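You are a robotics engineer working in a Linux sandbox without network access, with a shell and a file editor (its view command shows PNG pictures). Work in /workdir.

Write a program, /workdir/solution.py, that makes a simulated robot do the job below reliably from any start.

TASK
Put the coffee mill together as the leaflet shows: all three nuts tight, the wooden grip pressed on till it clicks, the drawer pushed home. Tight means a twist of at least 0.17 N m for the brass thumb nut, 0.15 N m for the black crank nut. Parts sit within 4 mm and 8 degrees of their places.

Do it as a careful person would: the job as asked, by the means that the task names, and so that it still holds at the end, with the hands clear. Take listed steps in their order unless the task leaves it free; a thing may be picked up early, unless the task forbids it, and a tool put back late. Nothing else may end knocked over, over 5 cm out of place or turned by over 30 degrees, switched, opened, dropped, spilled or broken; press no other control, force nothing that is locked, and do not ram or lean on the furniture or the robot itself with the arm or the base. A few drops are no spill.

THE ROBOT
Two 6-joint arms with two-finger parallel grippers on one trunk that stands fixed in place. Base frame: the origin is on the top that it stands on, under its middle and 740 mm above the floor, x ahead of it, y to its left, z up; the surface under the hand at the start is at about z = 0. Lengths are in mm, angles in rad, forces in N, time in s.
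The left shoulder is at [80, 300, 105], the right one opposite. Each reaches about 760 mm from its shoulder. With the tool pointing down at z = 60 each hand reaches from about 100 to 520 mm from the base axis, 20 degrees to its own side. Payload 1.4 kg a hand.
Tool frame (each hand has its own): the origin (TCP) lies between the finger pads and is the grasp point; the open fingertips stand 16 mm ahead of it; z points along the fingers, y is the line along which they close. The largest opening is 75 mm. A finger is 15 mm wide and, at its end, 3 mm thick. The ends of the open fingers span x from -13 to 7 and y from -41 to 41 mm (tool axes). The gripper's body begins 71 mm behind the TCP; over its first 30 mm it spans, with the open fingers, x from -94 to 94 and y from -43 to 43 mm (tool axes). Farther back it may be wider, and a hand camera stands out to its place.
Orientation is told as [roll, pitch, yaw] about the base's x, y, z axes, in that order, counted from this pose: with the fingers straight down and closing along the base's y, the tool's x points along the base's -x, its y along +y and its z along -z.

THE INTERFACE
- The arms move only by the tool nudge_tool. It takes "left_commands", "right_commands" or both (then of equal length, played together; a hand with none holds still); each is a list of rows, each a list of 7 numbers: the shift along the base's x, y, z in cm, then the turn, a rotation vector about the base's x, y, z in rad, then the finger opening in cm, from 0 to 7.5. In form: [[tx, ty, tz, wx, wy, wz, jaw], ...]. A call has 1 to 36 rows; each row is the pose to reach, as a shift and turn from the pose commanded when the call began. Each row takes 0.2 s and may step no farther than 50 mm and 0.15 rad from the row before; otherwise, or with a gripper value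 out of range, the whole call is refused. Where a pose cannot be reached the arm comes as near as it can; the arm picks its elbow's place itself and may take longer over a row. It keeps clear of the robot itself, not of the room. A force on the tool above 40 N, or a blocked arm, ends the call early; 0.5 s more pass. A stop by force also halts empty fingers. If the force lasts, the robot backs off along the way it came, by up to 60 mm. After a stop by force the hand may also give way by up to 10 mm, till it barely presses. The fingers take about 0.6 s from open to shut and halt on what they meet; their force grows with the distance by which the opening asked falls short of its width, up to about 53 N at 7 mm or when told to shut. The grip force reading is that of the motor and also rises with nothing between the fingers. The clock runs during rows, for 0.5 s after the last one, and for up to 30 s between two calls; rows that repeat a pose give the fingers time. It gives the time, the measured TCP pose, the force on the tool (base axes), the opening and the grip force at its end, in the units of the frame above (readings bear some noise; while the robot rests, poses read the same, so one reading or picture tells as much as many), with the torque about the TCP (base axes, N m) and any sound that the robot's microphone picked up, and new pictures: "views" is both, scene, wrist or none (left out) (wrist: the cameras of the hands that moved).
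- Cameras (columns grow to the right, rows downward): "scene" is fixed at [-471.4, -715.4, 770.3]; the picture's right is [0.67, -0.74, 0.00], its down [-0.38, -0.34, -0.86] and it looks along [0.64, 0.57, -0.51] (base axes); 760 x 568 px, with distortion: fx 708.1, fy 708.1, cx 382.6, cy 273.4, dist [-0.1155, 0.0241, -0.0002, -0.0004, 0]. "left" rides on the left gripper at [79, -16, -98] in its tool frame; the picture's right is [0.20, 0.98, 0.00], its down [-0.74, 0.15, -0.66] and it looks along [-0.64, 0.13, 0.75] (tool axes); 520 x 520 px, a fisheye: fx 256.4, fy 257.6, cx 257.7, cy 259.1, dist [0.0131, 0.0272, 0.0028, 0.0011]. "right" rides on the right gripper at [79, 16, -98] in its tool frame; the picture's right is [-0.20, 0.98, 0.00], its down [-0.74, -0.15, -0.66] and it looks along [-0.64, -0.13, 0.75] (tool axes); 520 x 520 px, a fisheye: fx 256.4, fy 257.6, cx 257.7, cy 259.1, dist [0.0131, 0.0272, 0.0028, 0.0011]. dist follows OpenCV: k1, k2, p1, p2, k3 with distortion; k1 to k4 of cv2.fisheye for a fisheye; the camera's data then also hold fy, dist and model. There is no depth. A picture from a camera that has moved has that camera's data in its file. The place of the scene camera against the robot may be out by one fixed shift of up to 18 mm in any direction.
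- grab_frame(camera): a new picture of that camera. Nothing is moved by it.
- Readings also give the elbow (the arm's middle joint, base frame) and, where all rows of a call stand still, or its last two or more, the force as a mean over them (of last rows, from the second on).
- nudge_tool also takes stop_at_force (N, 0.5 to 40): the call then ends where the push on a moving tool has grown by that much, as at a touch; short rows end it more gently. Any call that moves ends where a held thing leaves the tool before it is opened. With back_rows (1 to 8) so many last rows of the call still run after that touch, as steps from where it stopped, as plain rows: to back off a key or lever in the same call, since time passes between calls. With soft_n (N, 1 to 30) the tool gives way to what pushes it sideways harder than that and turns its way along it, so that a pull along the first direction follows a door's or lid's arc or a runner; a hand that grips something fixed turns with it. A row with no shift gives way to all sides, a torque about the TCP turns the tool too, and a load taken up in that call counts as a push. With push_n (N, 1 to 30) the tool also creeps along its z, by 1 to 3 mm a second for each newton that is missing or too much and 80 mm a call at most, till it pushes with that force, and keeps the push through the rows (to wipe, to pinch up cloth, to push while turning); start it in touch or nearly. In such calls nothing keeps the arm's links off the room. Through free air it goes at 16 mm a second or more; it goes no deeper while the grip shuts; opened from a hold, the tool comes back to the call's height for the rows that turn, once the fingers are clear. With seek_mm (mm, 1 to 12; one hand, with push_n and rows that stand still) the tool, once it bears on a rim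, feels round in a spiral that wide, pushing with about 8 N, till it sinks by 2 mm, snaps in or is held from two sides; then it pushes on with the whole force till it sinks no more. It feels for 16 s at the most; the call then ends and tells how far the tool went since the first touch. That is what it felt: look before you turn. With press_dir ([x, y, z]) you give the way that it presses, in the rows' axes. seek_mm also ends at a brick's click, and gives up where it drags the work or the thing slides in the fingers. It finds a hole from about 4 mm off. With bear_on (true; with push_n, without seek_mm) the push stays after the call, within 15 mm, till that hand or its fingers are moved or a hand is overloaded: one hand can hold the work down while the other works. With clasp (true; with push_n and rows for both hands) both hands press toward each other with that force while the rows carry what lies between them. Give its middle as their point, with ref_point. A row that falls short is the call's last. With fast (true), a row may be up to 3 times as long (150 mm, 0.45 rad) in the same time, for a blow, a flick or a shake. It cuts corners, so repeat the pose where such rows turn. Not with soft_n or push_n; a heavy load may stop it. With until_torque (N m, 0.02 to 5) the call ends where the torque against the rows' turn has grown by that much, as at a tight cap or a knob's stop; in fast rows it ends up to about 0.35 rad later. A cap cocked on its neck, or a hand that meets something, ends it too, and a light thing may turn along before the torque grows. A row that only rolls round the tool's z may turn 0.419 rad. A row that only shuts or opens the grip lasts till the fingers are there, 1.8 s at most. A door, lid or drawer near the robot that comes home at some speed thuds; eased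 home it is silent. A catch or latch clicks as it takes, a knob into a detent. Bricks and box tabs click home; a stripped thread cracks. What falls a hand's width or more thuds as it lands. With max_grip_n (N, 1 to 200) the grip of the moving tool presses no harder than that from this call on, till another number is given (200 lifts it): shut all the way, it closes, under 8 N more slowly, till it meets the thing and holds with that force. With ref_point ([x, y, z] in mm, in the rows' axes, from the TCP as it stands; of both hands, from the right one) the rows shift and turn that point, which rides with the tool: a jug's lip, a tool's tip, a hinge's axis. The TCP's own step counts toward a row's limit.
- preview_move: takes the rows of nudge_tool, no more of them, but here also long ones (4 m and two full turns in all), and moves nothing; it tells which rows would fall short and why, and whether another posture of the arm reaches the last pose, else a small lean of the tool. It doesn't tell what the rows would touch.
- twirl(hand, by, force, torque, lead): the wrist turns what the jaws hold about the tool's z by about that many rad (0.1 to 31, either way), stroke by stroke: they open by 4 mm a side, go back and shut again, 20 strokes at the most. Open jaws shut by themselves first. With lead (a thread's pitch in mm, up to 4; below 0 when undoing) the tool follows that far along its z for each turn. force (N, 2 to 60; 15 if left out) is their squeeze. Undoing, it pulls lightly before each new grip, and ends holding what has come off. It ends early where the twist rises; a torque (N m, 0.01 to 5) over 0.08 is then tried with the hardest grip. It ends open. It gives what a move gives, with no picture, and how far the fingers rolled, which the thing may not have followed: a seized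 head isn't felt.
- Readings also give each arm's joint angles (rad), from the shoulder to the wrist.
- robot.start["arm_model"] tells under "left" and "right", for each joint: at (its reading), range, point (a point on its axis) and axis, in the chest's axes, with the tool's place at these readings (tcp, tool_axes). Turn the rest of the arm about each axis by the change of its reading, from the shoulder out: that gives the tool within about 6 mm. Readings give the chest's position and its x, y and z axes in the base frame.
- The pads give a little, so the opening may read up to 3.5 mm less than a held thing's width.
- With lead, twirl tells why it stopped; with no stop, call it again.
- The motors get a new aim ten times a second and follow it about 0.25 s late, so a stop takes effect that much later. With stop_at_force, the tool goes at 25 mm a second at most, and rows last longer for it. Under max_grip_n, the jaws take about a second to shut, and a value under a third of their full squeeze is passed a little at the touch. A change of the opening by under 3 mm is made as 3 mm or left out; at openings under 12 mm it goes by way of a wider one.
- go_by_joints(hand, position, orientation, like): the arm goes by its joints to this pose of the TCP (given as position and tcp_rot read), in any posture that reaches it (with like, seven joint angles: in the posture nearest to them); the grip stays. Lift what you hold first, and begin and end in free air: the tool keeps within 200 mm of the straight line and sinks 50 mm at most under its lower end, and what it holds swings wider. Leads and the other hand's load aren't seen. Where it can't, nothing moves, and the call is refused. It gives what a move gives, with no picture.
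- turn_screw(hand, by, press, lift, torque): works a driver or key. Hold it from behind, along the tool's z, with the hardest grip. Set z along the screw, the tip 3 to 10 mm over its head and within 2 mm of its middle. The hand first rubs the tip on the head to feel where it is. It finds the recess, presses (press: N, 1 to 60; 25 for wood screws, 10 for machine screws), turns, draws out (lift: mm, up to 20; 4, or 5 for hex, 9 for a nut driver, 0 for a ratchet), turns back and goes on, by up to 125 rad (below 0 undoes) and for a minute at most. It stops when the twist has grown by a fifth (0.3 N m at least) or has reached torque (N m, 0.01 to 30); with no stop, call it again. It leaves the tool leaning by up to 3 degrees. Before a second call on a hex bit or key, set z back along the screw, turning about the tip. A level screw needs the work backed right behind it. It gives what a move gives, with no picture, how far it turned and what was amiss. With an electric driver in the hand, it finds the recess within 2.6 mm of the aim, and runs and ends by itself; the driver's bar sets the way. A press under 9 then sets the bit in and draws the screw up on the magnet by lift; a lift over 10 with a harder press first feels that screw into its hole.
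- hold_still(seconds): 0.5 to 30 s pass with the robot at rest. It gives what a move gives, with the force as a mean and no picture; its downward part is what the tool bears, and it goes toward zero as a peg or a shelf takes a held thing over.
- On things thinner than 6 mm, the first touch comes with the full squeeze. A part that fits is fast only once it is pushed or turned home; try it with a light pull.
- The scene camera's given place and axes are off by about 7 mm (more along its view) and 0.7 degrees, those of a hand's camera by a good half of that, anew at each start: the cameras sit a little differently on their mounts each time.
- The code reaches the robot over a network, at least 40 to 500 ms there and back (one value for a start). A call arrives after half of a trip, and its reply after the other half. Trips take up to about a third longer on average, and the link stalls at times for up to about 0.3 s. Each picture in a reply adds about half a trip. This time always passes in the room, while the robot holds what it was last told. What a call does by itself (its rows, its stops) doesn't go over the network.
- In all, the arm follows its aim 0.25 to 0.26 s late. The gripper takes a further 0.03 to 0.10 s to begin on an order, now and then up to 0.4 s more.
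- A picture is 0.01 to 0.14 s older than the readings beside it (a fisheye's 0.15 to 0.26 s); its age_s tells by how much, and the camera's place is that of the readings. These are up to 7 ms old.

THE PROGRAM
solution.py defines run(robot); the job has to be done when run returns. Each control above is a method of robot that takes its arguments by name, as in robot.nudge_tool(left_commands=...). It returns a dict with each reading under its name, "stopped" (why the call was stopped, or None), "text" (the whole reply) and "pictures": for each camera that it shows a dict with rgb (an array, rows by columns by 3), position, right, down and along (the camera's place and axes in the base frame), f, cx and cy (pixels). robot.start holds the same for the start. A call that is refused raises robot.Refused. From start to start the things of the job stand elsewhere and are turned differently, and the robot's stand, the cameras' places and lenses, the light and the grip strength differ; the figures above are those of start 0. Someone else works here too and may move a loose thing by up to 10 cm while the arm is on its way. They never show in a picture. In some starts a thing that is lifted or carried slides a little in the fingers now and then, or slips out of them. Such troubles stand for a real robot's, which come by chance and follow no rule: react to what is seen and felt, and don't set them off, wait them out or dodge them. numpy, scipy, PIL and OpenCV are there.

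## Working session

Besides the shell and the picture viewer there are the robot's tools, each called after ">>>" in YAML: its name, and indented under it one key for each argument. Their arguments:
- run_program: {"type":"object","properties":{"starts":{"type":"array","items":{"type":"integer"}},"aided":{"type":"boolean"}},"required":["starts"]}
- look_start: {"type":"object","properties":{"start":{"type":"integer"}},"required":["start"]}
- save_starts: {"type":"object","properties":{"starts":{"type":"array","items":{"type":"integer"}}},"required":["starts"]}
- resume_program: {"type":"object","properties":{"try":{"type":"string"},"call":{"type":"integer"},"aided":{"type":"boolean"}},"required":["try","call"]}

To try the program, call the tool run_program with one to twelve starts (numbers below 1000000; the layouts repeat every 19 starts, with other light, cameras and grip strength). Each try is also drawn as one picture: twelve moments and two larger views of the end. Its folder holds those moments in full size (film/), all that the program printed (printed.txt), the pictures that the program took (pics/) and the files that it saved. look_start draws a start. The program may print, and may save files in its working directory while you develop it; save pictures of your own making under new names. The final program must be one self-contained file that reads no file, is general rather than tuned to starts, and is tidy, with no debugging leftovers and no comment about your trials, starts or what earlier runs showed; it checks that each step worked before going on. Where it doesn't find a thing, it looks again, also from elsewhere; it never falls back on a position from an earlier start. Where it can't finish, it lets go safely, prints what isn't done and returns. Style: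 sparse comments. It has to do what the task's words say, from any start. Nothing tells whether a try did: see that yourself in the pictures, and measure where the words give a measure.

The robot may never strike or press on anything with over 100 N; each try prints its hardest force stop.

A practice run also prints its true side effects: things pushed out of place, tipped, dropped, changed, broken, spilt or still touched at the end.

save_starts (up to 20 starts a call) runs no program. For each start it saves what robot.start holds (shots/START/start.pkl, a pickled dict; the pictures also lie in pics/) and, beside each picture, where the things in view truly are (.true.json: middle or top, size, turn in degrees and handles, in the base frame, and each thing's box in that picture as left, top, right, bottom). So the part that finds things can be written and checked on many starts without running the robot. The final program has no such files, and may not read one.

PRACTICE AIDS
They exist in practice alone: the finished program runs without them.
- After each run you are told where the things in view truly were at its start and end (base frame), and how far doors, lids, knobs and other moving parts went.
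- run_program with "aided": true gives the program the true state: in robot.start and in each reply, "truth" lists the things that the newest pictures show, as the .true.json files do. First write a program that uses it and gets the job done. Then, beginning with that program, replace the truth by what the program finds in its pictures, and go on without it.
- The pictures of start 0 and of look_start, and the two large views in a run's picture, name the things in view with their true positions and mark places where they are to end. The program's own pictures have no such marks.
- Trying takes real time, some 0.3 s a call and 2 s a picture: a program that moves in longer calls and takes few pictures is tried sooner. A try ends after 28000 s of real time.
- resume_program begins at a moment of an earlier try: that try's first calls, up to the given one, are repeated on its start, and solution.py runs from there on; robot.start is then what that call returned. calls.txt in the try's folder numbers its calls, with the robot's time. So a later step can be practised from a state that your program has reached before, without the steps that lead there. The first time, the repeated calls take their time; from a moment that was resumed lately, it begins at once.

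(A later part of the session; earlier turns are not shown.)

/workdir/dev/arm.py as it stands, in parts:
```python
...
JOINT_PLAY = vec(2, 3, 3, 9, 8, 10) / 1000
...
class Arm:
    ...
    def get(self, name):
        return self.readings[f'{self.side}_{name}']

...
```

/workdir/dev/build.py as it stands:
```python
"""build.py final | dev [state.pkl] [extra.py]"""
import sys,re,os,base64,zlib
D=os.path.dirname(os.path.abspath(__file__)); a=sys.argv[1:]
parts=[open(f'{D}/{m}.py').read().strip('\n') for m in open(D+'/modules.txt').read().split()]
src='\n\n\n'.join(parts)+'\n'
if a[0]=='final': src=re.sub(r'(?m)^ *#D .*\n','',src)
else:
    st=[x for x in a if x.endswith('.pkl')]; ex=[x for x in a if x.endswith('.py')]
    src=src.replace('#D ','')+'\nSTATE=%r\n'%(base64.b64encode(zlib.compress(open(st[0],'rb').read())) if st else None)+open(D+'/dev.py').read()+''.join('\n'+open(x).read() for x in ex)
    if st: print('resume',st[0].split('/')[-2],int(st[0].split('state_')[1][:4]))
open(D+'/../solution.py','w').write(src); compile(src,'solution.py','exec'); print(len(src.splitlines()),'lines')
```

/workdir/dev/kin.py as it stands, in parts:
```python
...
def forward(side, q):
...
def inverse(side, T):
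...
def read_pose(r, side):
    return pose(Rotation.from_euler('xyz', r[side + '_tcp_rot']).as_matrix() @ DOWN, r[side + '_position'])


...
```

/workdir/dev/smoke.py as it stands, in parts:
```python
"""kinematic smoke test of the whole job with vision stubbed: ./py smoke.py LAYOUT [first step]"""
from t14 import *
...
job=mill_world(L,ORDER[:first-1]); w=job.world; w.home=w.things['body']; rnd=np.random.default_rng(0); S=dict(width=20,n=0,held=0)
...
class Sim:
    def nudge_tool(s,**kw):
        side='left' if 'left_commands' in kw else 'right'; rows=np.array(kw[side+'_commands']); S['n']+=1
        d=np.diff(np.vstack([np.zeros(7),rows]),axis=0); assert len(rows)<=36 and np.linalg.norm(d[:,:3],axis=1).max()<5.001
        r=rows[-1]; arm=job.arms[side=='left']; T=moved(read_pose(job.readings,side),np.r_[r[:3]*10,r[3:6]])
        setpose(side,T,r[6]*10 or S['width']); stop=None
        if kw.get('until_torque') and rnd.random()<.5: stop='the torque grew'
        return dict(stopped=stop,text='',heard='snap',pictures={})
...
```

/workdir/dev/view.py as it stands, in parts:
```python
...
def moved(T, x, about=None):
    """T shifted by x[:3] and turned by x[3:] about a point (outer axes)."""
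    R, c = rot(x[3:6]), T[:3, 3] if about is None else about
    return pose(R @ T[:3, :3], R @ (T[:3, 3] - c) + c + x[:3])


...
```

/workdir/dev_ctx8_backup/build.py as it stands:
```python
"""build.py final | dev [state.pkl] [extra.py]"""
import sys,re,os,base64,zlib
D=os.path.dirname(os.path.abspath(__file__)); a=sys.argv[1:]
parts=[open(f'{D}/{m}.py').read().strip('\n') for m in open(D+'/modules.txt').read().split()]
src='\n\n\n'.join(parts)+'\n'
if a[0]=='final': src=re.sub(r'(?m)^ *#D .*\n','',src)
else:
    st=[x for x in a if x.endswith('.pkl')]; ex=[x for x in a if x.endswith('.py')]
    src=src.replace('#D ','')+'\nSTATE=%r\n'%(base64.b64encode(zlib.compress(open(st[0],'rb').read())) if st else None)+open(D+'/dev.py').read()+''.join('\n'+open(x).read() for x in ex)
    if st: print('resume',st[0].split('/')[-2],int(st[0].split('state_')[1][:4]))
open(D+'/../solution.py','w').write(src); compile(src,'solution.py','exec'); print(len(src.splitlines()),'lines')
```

```bash
cd /workdir/dev; cat arm.py; grep -n "SEATS" -A14 parts.py | head -30
```

```text
class Trouble(Exception):
    """A step did not go as planned."""


def finger_balls():
    z = vec(16, 11, -12, -54, -71)
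    far, inner, outer = vec(-2, -7, -29, -66, -94), vec(0, 0, 1, 3.5, 4), vec(3, 3.5, 7.5, 25, 25)
    balls = []
    for h in (14.3, 9.5, 4, -2, -9, -17, -26, -36, -47, -59, -68):
        x0, y0, y1 = (np.interp(-h, -z, a) for a in (far, inner, outer))
        r = (y1 - y0) / 2
        for x in np.linspace(x0 + r, 7 - r * 0.8, int((7 - x0) / (r + 4)) + 1):
            balls.append((x, y0 + r, h, r))
    return np.array(balls)


FINGER_BALLS = finger_balls()
PALM_BALLS = np.array([(x, y, -84, 16) for x in (-72, -44, -14, -4) for y in (-48, -24, 0, 24, 48)]
                      + [(-44, 0, z, 35) for z in (-110, -140, -170)] + [(-80, 0, -112, 24)])
BASES = [block(22, 98, y - 102, y + 102, 0, 62) for y in (-300, 300)]
OUT_OF_REACH = 'out of reach'
JOINT_PLAY = vec(2, 3, 3, 9, 8, 10) / 1000
JOINT_STIFFNESS = vec(200, 200, 220, 11, 10, 10)
CALIBRATION_SPREAD = np.r_[0.01, 0.01, [0.045] * 4, 14, 4, 7, [0.008] * 3, 0.003, 0.007, 0.01, 0.015, [1.0] * 3, [0.005] * 3]


def carry(T, balls):
    return np.c_[apply(T, balls[:, :3]), balls[:, 3]]


def hand_balls(gap, palm=PALM_BALLS):
    one = FINGER_BALLS + [0, gap / 2, 0, 0]
    return np.vstack([one, one * [1, -1, 1, 1], palm])


def skeleton(side, q):
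    """Points on the joints' axes and the axes, from the base out."""
    A, foot = rz(q[0]), shoulder(side)
    hub = foot + 20 * A[:, 0]
    elbow = hub + A @ ry(q[1]) @ vec(0, 0, 264)
    pitch = elbow + A @ ry(q[1] + q[2]) @ vec(-60, 0, 245)
    B = A @ ry(q[1] + q[2] + q[3])
    return np.array([foot, hub, elbow, pitch, pitch + 74 * B[:, 2]]), np.array([UP, A[:, 1], A[:, 1], A[:, 1], B[:, 0]])


def weight_torques(side, q):
    points, axes = skeleton(side, q)
    masses = vec(1.3, 1.0, 0.45, 1.1)
    middles = np.vstack([(points[1:4] + points[2:5]) / 2, apply(forward(side, q), (-38, 0, -120))])
    moments = np.cumsum((masses[:, None] * middles)[::-1], 0)[::-1] - np.cumsum(masses[::-1])[::-1, None] * points[1:]
    return 9.81e-3 * (moments[:, 0] * axes[1:, 1] - moments[:, 1] * axes[1:, 0])


def give(side, q, force):
    """How far the commands must lead the soft joints for the tool to push with a force."""
    points, axes = skeleton(side, q)
    T = forward(side, q)
    arms = T[:3, 3] - np.vstack([points, points[4]])
    return np.cross(np.vstack([axes, T[:3, 2]]), arms) @ force / 1000 / JOINT_STIFFNESS


def real_pose(side, q, theta, torques=None):
    """Where the tool really is at these readings: joint offsets, base error, sag and tool error."""
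    q = q + theta[:6]
    q[1:5] += theta[12:16] * (weight_torques(side, q - theta[:6]) if torques is None else torques)
    return moved(forward(side, q) @ pose(rot(theta[19:22]), theta[16:19]), theta[6:12], shoulder(side))


def apart(A, B):
    return np.linalg.norm(A[:3, 3] - B[:3, 3]), np.linalg.norm(rotvec(A[:3, :3] @ B[:3, :3].T))


def shifted(T, d):
    return pose(T[:3, :3], T[:3, 3] + d)


def change(A, B):
    return np.r_[B[:3, 3] - A[:3, 3], rotvec(B[:3, :3] @ A[:3, :3].T)]


class Arm:
    """One arm. All moves are made as changes from where the tool is read to be."""

    def __init__(self, robot, side, readings):
        self.robot, self.side, self.readings = robot, side, readings
        self.theta = np.zeros(len(CALIBRATION_SPREAD))
        pictures = readings['pictures']
        #D pictures = pictures if side in pictures else {side: dict(right=(1, 0, 0), down=(0, 1, 0), along=(0, 0, 1), position=(0, 0, 0))}
        self.mount = inv(read_pose(readings, side)) @ camera_pose(pictures[side])
        self.table = vec(-0.2, -0.165, 4.83)
        self.drift, self.lead, self.jaw = np.eye(4), np.zeros(6), 75.0
        self.held, self.grasp, self.anchor, self.width = None, np.eye(4), np.eye(4), 0.0
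        self.reply, self.seen, self.fresh, self.sounds, self.lost = readings, None, False, [], {}
        self.neighbours, self.barred = Obstacles(BASES), []
        eye = vec(79, 16 if side == 'right' else -16, -98)
        self.palm = np.vstack([PALM_BALLS, [(*(eye + [4, 0, -8]), 24), (45, eye[1] * 0.7, -120, 12), (15, eye[1] * 0.4, -125, 12)]])

    def get(self, name):
        return self.readings[f'{self.side}_{name}']

    @property
    def q(self):
        q = inverse(self.side, read_pose(self.readings, self.side))
        return read_joints(self.readings, self.side) if q is None else q

    @property
    def base(self):
        return moved(np.eye(4), self.theta[6:12], shoulder(self.side))

    @property
    def tool(self):
        return self.real(self.q)

    @property
    def part(self):
        return self.tool @ inv(self.grasp)

    @property
    def gap(self):
        return self.get('finger_gap')

    def real(self, q):
        return self.drift @ real_pose(self.side, q, self.theta)

    def solve(self, T):
        """Joint readings at which the tool really is at T, or None."""
        th = self.theta
        q = inverse(self.side, inv(self.drift @ self.base) @ T @ inv(pose(rot(th[19:22]), th[16:19])))
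        if q is None:
            return None
        q = q - th[:6]
        q[1:5] -= th[12:16] * weight_torques(self.side, q)
        return q

    def reach(self, T):
        """Like solve, but at the end of a joint's range the tool leans instead."""
        q, low, high = self.solve(T), Q_LOW + 0.015, Q_HIGH - 0.015
        if margin(q) > 0.015:
            return q
        found = least_squares(lambda q: change(self.real(q), T) * np.repeat([1, 12], 3), np.clip(self.q, low, high), bounds=(low, high))
        if np.linalg.norm(found.fun) > 4:
            raise Trouble(f'the {self.side} arm cannot reach there')
        return found.x

    def link_balls(self, q):
        p, axes = skeleton(self.side, q)
        forearm = p[2] + np.linspace((-60, 0, 45), (-60, 0, 245), 6) @ (rz(q[0]) @ ry(q[1] + q[2])).T
        return np.c_[np.vstack([p[2], forearm, p[4] - np.outer((0, 48, 70), axes[4])]), [52, 40, 38, 36, 36, 38, 42, 42, 41, 39]]

    def body_clearance(self, q, balls, obstacles):
        """How far the links keep from the obstacles, and balls that ride with the hand from the robot itself."""
        p, hand = skeleton(self.side, q)[0], carry(forward(self.side, q), balls)
        spine = np.vstack([np.linspace(p[0] - [0, 0, 90], p[0], 4), np.linspace(p[1], p[2], 8)[:-2]])
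        own = np.linalg.norm(hand[:, None, :3] - spine, axis=2) - hand[:, 3:] - np.r_[[44] * 5, [34] * 5]
        links = self.link_balls(q)
        return min(own.min(), self.neighbours.clearance(hand, 25), obstacles.clearance(links), self.neighbours.clearance(links, 25))

    def clearance(self, q, obstacles):
        balls = hand_balls(self.gap if self.held else self.jaw, self.palm)
        if self.held:
            balls = np.vstack([balls, carry(inv(self.grasp), load_balls(kind(self.held)))])
        return min(obstacles.clearance(carry(self.real(q), balls)), self.body_clearance(q, balls, obstacles))

    def bulk(self, q, gap):
        """The arm as an obstacle for the other one."""
        p, hand = skeleton(self.side, q)[0], carry(self.real(q), hand_balls(gap, self.palm)) + [0, 0, 0, 6]
        balls = np.vstack([np.c_[np.linspace(p[1], p[2], 6), [44] * 6], self.link_balls(q), hand])
        return [post(r, z - r, z + r, x, y) for x, y, z, r in balls] + [post(55, 0, 150, *p[0, :2])]

    def play(self, changes, look=False, **options):
        """Runs changes of the commanded pose as rows. Returns why it stopped early, or None."""
        before, self.fresh = np.zeros(6), False
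        for first in range(0, len(changes), 36):
            rows = [[*map(float, (x[:3] - before[:3]) / 10), *map(float, rotvec(rot(x[3:]) @ rot(-before[3:]))), float(self.jaw / 10)]
                    for x in changes[first:first + 36]]
            views = 'wrist' if look and first + 36 >= len(changes) else 'none'
            reply = self.robot.nudge_tool(**{self.side + '_commands': rows}, views=views, **options)
            self.readings.update(reply)
            self.reply = reply
            self.sounds.append(reply.get('heard') or '')
            if self.held and self.gap < self.width * 0.6:
                name, self.lost[self.held], self.held = self.held, self.part, None
                raise Trouble(f'the {LABELS[kind(name)]} slipped out of the fingers')
            if any(words in reply['text'] for words in ("robot's body", 'leant on', 'was blocked')):
                self.barred.append(self.q)
            if reply['stopped'] or any('out of reach' in key for key in reply):
                return reply['stopped'] or OUT_OF_REACH
            before = changes[first + len(rows) - 1]
        self.fresh = look
        return None

    def follow(self, path, look=False, push=None, **options):
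        """Runs through joint readings, taking up each joint's play where it turns round.

        A path that ends in touch comes with the force to push with."""
        q, lead = self.q, self.lead
        #D q0 = q
        orders = [q + lead]
        for goal in [step for a, b in zip([q, *path], path) for step in self.between(a, b, 38, 0.12)]:
            lead, q = np.clip(lead + 8 * (goal - q), -JOINT_PLAY, JOINT_PLAY), goal
            orders.append(q + lead + (0 if push is None else give(self.side, q, push)))
        start = forward(self.side, orders[0])
        changes = [change(start, forward(self.side, q)) for a, b in zip(orders, orders[1:]) for q in self.between(a, b, 47, 0.145)]
        stop = self.play(changes + changes[-1:] * look, look, **options)
        slack = orders[-1] - self.q
        #D _moves.append((_calls[0], self.side, np.array([q0, *path]), np.array(orders), self.q, self.lead, push, stop, options, self.held))
        self.lead = np.zeros(6) if stop else np.clip(slack, -JOINT_PLAY, JOINT_PLAY) if push is None else slack
        return stop

    def trace(self, poses, **options):
        return self.follow([self.reach(T) for T in poses], **options)

    def slide(self, T, stride=10.0, via=(), **options):
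        """Moves in straight lines to T. Returns why it stopped early, or None."""
        poses = []
        for start, end in zip([self.tool, *via], [*via, T]):
            x = change(start, end)
            n = int(max(np.linalg.norm(x[:3]) / stride, np.linalg.norm(x[3:]) * 120 / min(stride, 14))) + 1
            poses += [moved(start, x * k / n) for k in range(1, n + 1)]
        return self.trace(poses, **options)

    def line(self, T, stride=10.0, look=False):
        stop = self.slide(T, stride, look=look, stop_at_force=22)
        if stop and (stop != OUT_OF_REACH or apart(self.tool, T)[0] > 6):
            raise Trouble(f'the {self.side} hand was stopped: {stop}')

    def settle(self, T, near=0.8, tries=3):
        for _ in range(tries):
            far, angle = apart(self.tool, T)
            if far > near or angle > 0.03:
                self.line(T)

    def swing(self, centre, angle, sink=0.0, step=0.11, **options):
        """Turns the hand about the upright through a point."""
        start, n = self.tool, int(abs(angle) / step) + 1
        return self.trace([moved(start, vec(0, 0, -sink, 0, 0, angle) * k / n, centre) for k in range(1, n + 1)], **options)

    def stay(self, look=False, **options):
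        return self.play([np.zeros(6)] * 2, look, **options)

    def hold(self, name, grasp):
        self.held, self.grasp, self.anchor, self.width = name, grasp, grasp, self.gap

    def bear(self, force, **options):
        """Builds up a push on what the tool touches, or takes it off."""
        return self.follow([self.q] * 2, push=force, **options)

    def release(self, room):
        if (np.abs(self.lead) > 1.5 * JOINT_PLAY).any():
            self.bear(None)
        self.held = None
        self.set_jaw(min(self.gap + 2 * room, 75))

    def set_jaw(self, opening, force=None, look=False):
        self.jaw = opening
        self.stay(look, **({'max_grip_n': force} if force else {}))

    def between(self, q0, q1, stride=35.0, swing=0.115):
        n = 1
        while True:
            path = np.linspace(q0, q1, n + 1)
            poses = [forward(self.side, q) for q in path]
            worst = max(max(d / stride, a / swing) for d, a in map(apart, poses, poses[1:]))
            if worst <= 1:
                return list(path[1:])
            n = max(n + 1, int(n * worst))

    def route(self, goal, obstacles, room=14.0):
        """Joint waypoints to the goal that keep clear, or None."""
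        start = self.q
        ends = [min(room, self.clearance(q, obstacles) - 1.5) for q in (start, goal)]
        places, least = [self.real(q)[:3, 3] for q in (start, goal)], min(margin(start), margin(goal), 0) - 0.02

        def free(a, b):
            n = int(np.abs(b - a) @ [22, 22, 18, 14, 12, 8]) + 2
            for u in sorted(np.linspace(0, 1, n), key=lambda u: abs(u - 0.5)):
                q = a + (b - a) * u
                p = forward(self.side, q)[:3, 3]
                need = min(room, *(e + max(np.linalg.norm(p - c) - 25, 0) / 6 for e, c in zip(ends, places)))
                if margin(q) < least or self.clearance(q, obstacles) < need:
                    return False
            return True

        def raised(q, up):
            T = shifted(self.real(q), UP * up)
            for tilt in np.arange(0, 0.9, 0.1):
                high = self.solve(pose(rot(-tilt * rz(q[0])[:, 1]) @ T[:3, :3], T[:3, 3]))
                if margin(high) > 0:
                    return high
            return q

        if free(start, goal):
            return [goal]
        for up0, up1 in ((40, 40), (90, 40), (40, 90), (90, 90), (150, 60), (60, 150), (150, 150), (220, 220)):
            a, b = raised(start, up0), raised(goal, up1)
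            if free(start, a) and free(b, goal) and free(a, b):
                return [a, b, goal]
        random = np.random.default_rng(0)
        trees = [[[start]], [[goal]]]
        for k in range(300):
            mine, other = trees[k % 2], trees[1 - k % 2]
            base = mine[random.integers(len(mine))]
            q = raised(base[-1], random.uniform(0, 90)) + random.normal(size=6) * random.choice([0.03, 0.1, 0.3])
            if margin(q) > 0 and free(base[-1], q):
                mine.append(base + [q])
                near = min(other, key=lambda branch: np.abs(branch[-1] - q).sum())
                if free(q, near[-1]):
                    way = mine[-1] + near[::-1]
                    return (way if k % 2 == 0 else way[::-1])[1:]
        return None

    def travel(self, goal, obstacles, look=False):
        way = self.route(goal, obstacles) if margin(goal) > -0.04 else None
        if way is None:
            raise Trouble(f'there is no free way for the {self.side} arm')
        path = [self.q]
        for q in way:
            path += self.between(path[-1], q)
        stop = self.follow(path[1:-1] + self.between(path[-2], goal, 12, 0.06), look)
        if stop and (stop != OUT_OF_REACH or np.abs(self.q - goal).max() > 0.04):
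            self.barred.append(goal)
            raise Trouble(f'the {self.side} arm was stopped on its way: {stop}')

    def snap(self):
        if not (self.fresh and self.side in self.readings['pictures']):
            self.stay(look=True)
        self.fresh = False
        return self.view()

    def view(self):
        view = View(self.readings['pictures'][self.side], self.tool @ self.mount)
        view.arm, view.q, view.gap = self, self.q, self.gap
        return view

    def prepare(self, view):
        view.C = self.real(view.q) @ self.mount
        view.mask_hand(self.mount, view.gap)
        self.table = view.balance(self.table)
        return view

    def picture(self):
        return self.prepare(self.snap())
83:SEATS = dict(
84-    ring=Seat(83.9, 4, [4], 0), spindle=Seat(62, 38, [9], 0), hopper=Seat(83.5, 89, [44, 23, 12], 0), nut=Seat(88.7, 8, [8.3], 5.8),
85-    bush=Seat(125.8, 47, [47, 25, 9.5], 3), cover=Seat(135.6, 37, [6.5], 0), crank=Seat(150.3, 22, [22], 10),
86-    washer=Seat(162.5, 10, [10], 4.5), cap=Seat(165.2, 8, [7.8], 5.2), grip=Seat(11, 17, [17], 8), drawer=Seat(12, 93, [93], 40))
87-CRANK_ARM = 85.2
88-
89-LABELS = dict(ring='ring burr', spindle='spindle', hopper='hopper', nut='thumb nut', bush='bush', cover='cover', crank='crank',
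90-              washer='washer', cap='crank nut', grip='wooden grip', drawer='drawer', body='mill', dish='dish')
91-
92-
93-def kind(name):
94-    return name.rstrip('12')
95-
96-
97-@lru_cache(None)
```

```bash
cd /workdir/dev; python - <<'E'
import re
s=open('smoke.py').read()
s=s.replace("T=moved(read_pose(job.readings,side),np.r_[r[:3]*10,r[3:6]])\n", """T0=S.get(side,read_pose(job.readings,side)); q=arm.q
        for r in rows:
            T=moved(T0,np.r_[r[:3]*10,r[3:6]]); qc=inverse(side,T); q=np.clip(q,qc-JOINT_PLAY,qc+JOINT_PLAY)
        S[side]=T; T=forward(side,q)
""")
open('smoke.py','w').write(s)
E
time (timeout 560 ./py smoke.py 3 2>&1 | tail -30)
```

```text
put_on ring ok 13 4s; put_on spindle ok 28 6s; put_on hopper ok 50 5s; screw_on_nut nut1 ok 83 12s; screw_on_nut nut2 ok 141 14s; put_on bush ok 164 6s; put_on cover ok 179 10s; put_on_crank ok 201 7s; put_on washer ok 214 3s; screw_on_cap ok 259 15s; Traceback (most recent call last):
  File "/workdir/dev/smoke.py", line 45, in <module>
    try: f(*a); print(f.__name__,*a,'ok %d %.0fs'%(S['n'],time.time()-t),end='; ',flush=True)
         ~^^^^
  File "/workdir/dev/job.py", line 390, in press_on_grip
    arm, aim = self.bring('grip')
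               ~~~~~~~~~~^^^^^^^^
  File "/workdir/dev/job.py", line 79, in bring
    self.watched = self.watch(arm, [arm.tool, aim(way / 2), aim(lowest)], self.seat(name)[:3, 3] + UP * (25 if name == 'drawer' else way + 6))
                   ~~~~~~~~~~^^^^^^^^^^^^^^^^^^^^^^^^^^^^^^^^^^^^^^^^^^^^^^^^^^^^^^^^^^^^^^^^^^^^^^^^^^^^^^^^^^^^^^^^^^^^^^^^^^^^^^^^^^^^^^^^^
  File "/workdir/dev/survey.py", line 273, in watch
    helper.travel(q, space, look=True)
    ~~~~~~~~~~~~~^^^^^^^^^^^^^^^^^^^^^
  File "/workdir/dev/arm.py", line 319, in travel
    stop = self.follow(path[1:-1] + self.between(path[-2], goal, 12, 0.06), look)
  File "/workdir/dev/arm.py", line 204, in follow
    stop = self.play(changes + changes[-1:] * look, look, **options)
  File "/workdir/dev/arm.py", line 177, in play
    reply = self.robot.nudge_tool(**{self.side + '_commands': rows}, views=views, **options)
  File "/workdir/dev/smoke.py", line 15, in nudge_tool
    T=moved(T0,np.r_[r[:3]*10,r[3:6]]); qc=inverse(side,T); q=np.clip(q,qc-JOINT_PLAY,qc+JOINT_PLAY)
                                                                        ~~^~~~~~~~~~~
TypeError: unsupported operand type(s) for -: 'NoneType' and 'float'
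real	1m29.458s
user	1m27.372s
sys	0m1.971s
```

```bash
cd /workdir/dev; sed -i 's/qc=inverse(side,T); q=np.clip(q,qc-JOINT_PLAY,qc+JOINT_PLAY)/qc=inverse(side,T); q=q if qc is None else np.clip(q,qc-JOINT_PLAY,qc+JOINT_PLAY)/' smoke.py; (timeout 500 ./py smoke.py 3 11 2>&1 | tail -12) & (timeout 500 ./py smoke.py 12 11 2>&1 | tail -12); wait; python build.py dev; cat kin.py | sed -n 60,122p
```

```text
press_on_grip ok 25 11s; point_crank ok 27 0s; close_drawer ok 55 10s; withdraw ok 57 0s; 
press_on_grip ok 24 11s; point_crank ok 25 0s; close_drawer ok 69 16s; withdraw ok 71 0s; 
2731 lines


def heading_of(T):
    return np.arctan2(T[1, 0], T[0, 0])


def tilt_of(T):
    return np.arccos(np.clip(T[2, 2], -1, 1))


def shoulder(side):
    return vec(60, 300 if side == 'left' else -300, 105)


def forward(side, q):
    A = rz(q[0])
    elbow = shoulder(side) + A @ (vec(20, 0, 0) + ry(q[1]) @ vec(0, 0, 264))
    pitch = elbow + A @ ry(q[1] + q[2]) @ vec(-60, 0, 245)
    B = A @ ry(q[1] + q[2] + q[3])
    R = B @ rx(q[4]) @ rz(q[5])
    return pose(R, pitch + 74 * B[:, 2] + R @ WRIST_TO_TCP)


def inverse(side, T):
    R = T[:3, :3]
    w = T[:3, 3] - R @ WRIST_TO_TCP - shoulder(side)
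    q1 = np.arctan2(w[1], w[0])
    L = rz(-q1) @ R
    q5 = -np.arcsin(np.clip(L[1, 2], -1, 1))
    s = np.arctan2(L[0, 2], L[2, 2]) % (2 * np.pi)
    q6 = np.arctan2(L[1, 0], L[1, 1])
    r, z = np.hypot(w[0], w[1]) - 20 - 74 * np.sin(s), w[2] - 74 * np.cos(s)
    a, b = 264.0, np.hypot(60, 245)
    c = (r * r + z * z - a * a - b * b) / (2 * a * b)
    if abs(c) > 0.995:
        return None
    bend = np.arccos(c)
    q2 = np.arctan2(r, z) - np.arctan2(b * np.sin(bend), a + b * c)
    q3 = bend + np.arctan2(60, 245)
    return vec(q1, q2, q3, s - q2 - q3, q5, q6)


def margin(q):
    """How far the joints are from their ends, and the wrist from the first joint's axis."""
    if q is None:
        return -9.0
    a, b, c = np.cumsum(q[1:4])
    radius = 20 + 264 * np.sin(a) + 245 * np.sin(b) - 60 * np.cos(b) + 74 * np.sin(c)
    return min((q - Q_LOW).min(), (Q_HIGH - q).min(), (radius - 60) / 300)


def hand_frame(yaw, tilt=0.0, roll=0.0):
    return rz(yaw) @ ry(-tilt) @ DOWN @ rz(roll)


def read_pose(r, side):
    return pose(Rotation.from_euler('xyz', r[side + '_tcp_rot']).as_matrix() @ DOWN, r[side + '_position'])


def read_joints(r, side):
    a = r[side + '_joint angles']
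    s = -1 if side == 'left' else 1
    return vec(s * a[0], a[1], a[3], a[4], s * (a[5] - np.pi / 2), s * a[6])
```

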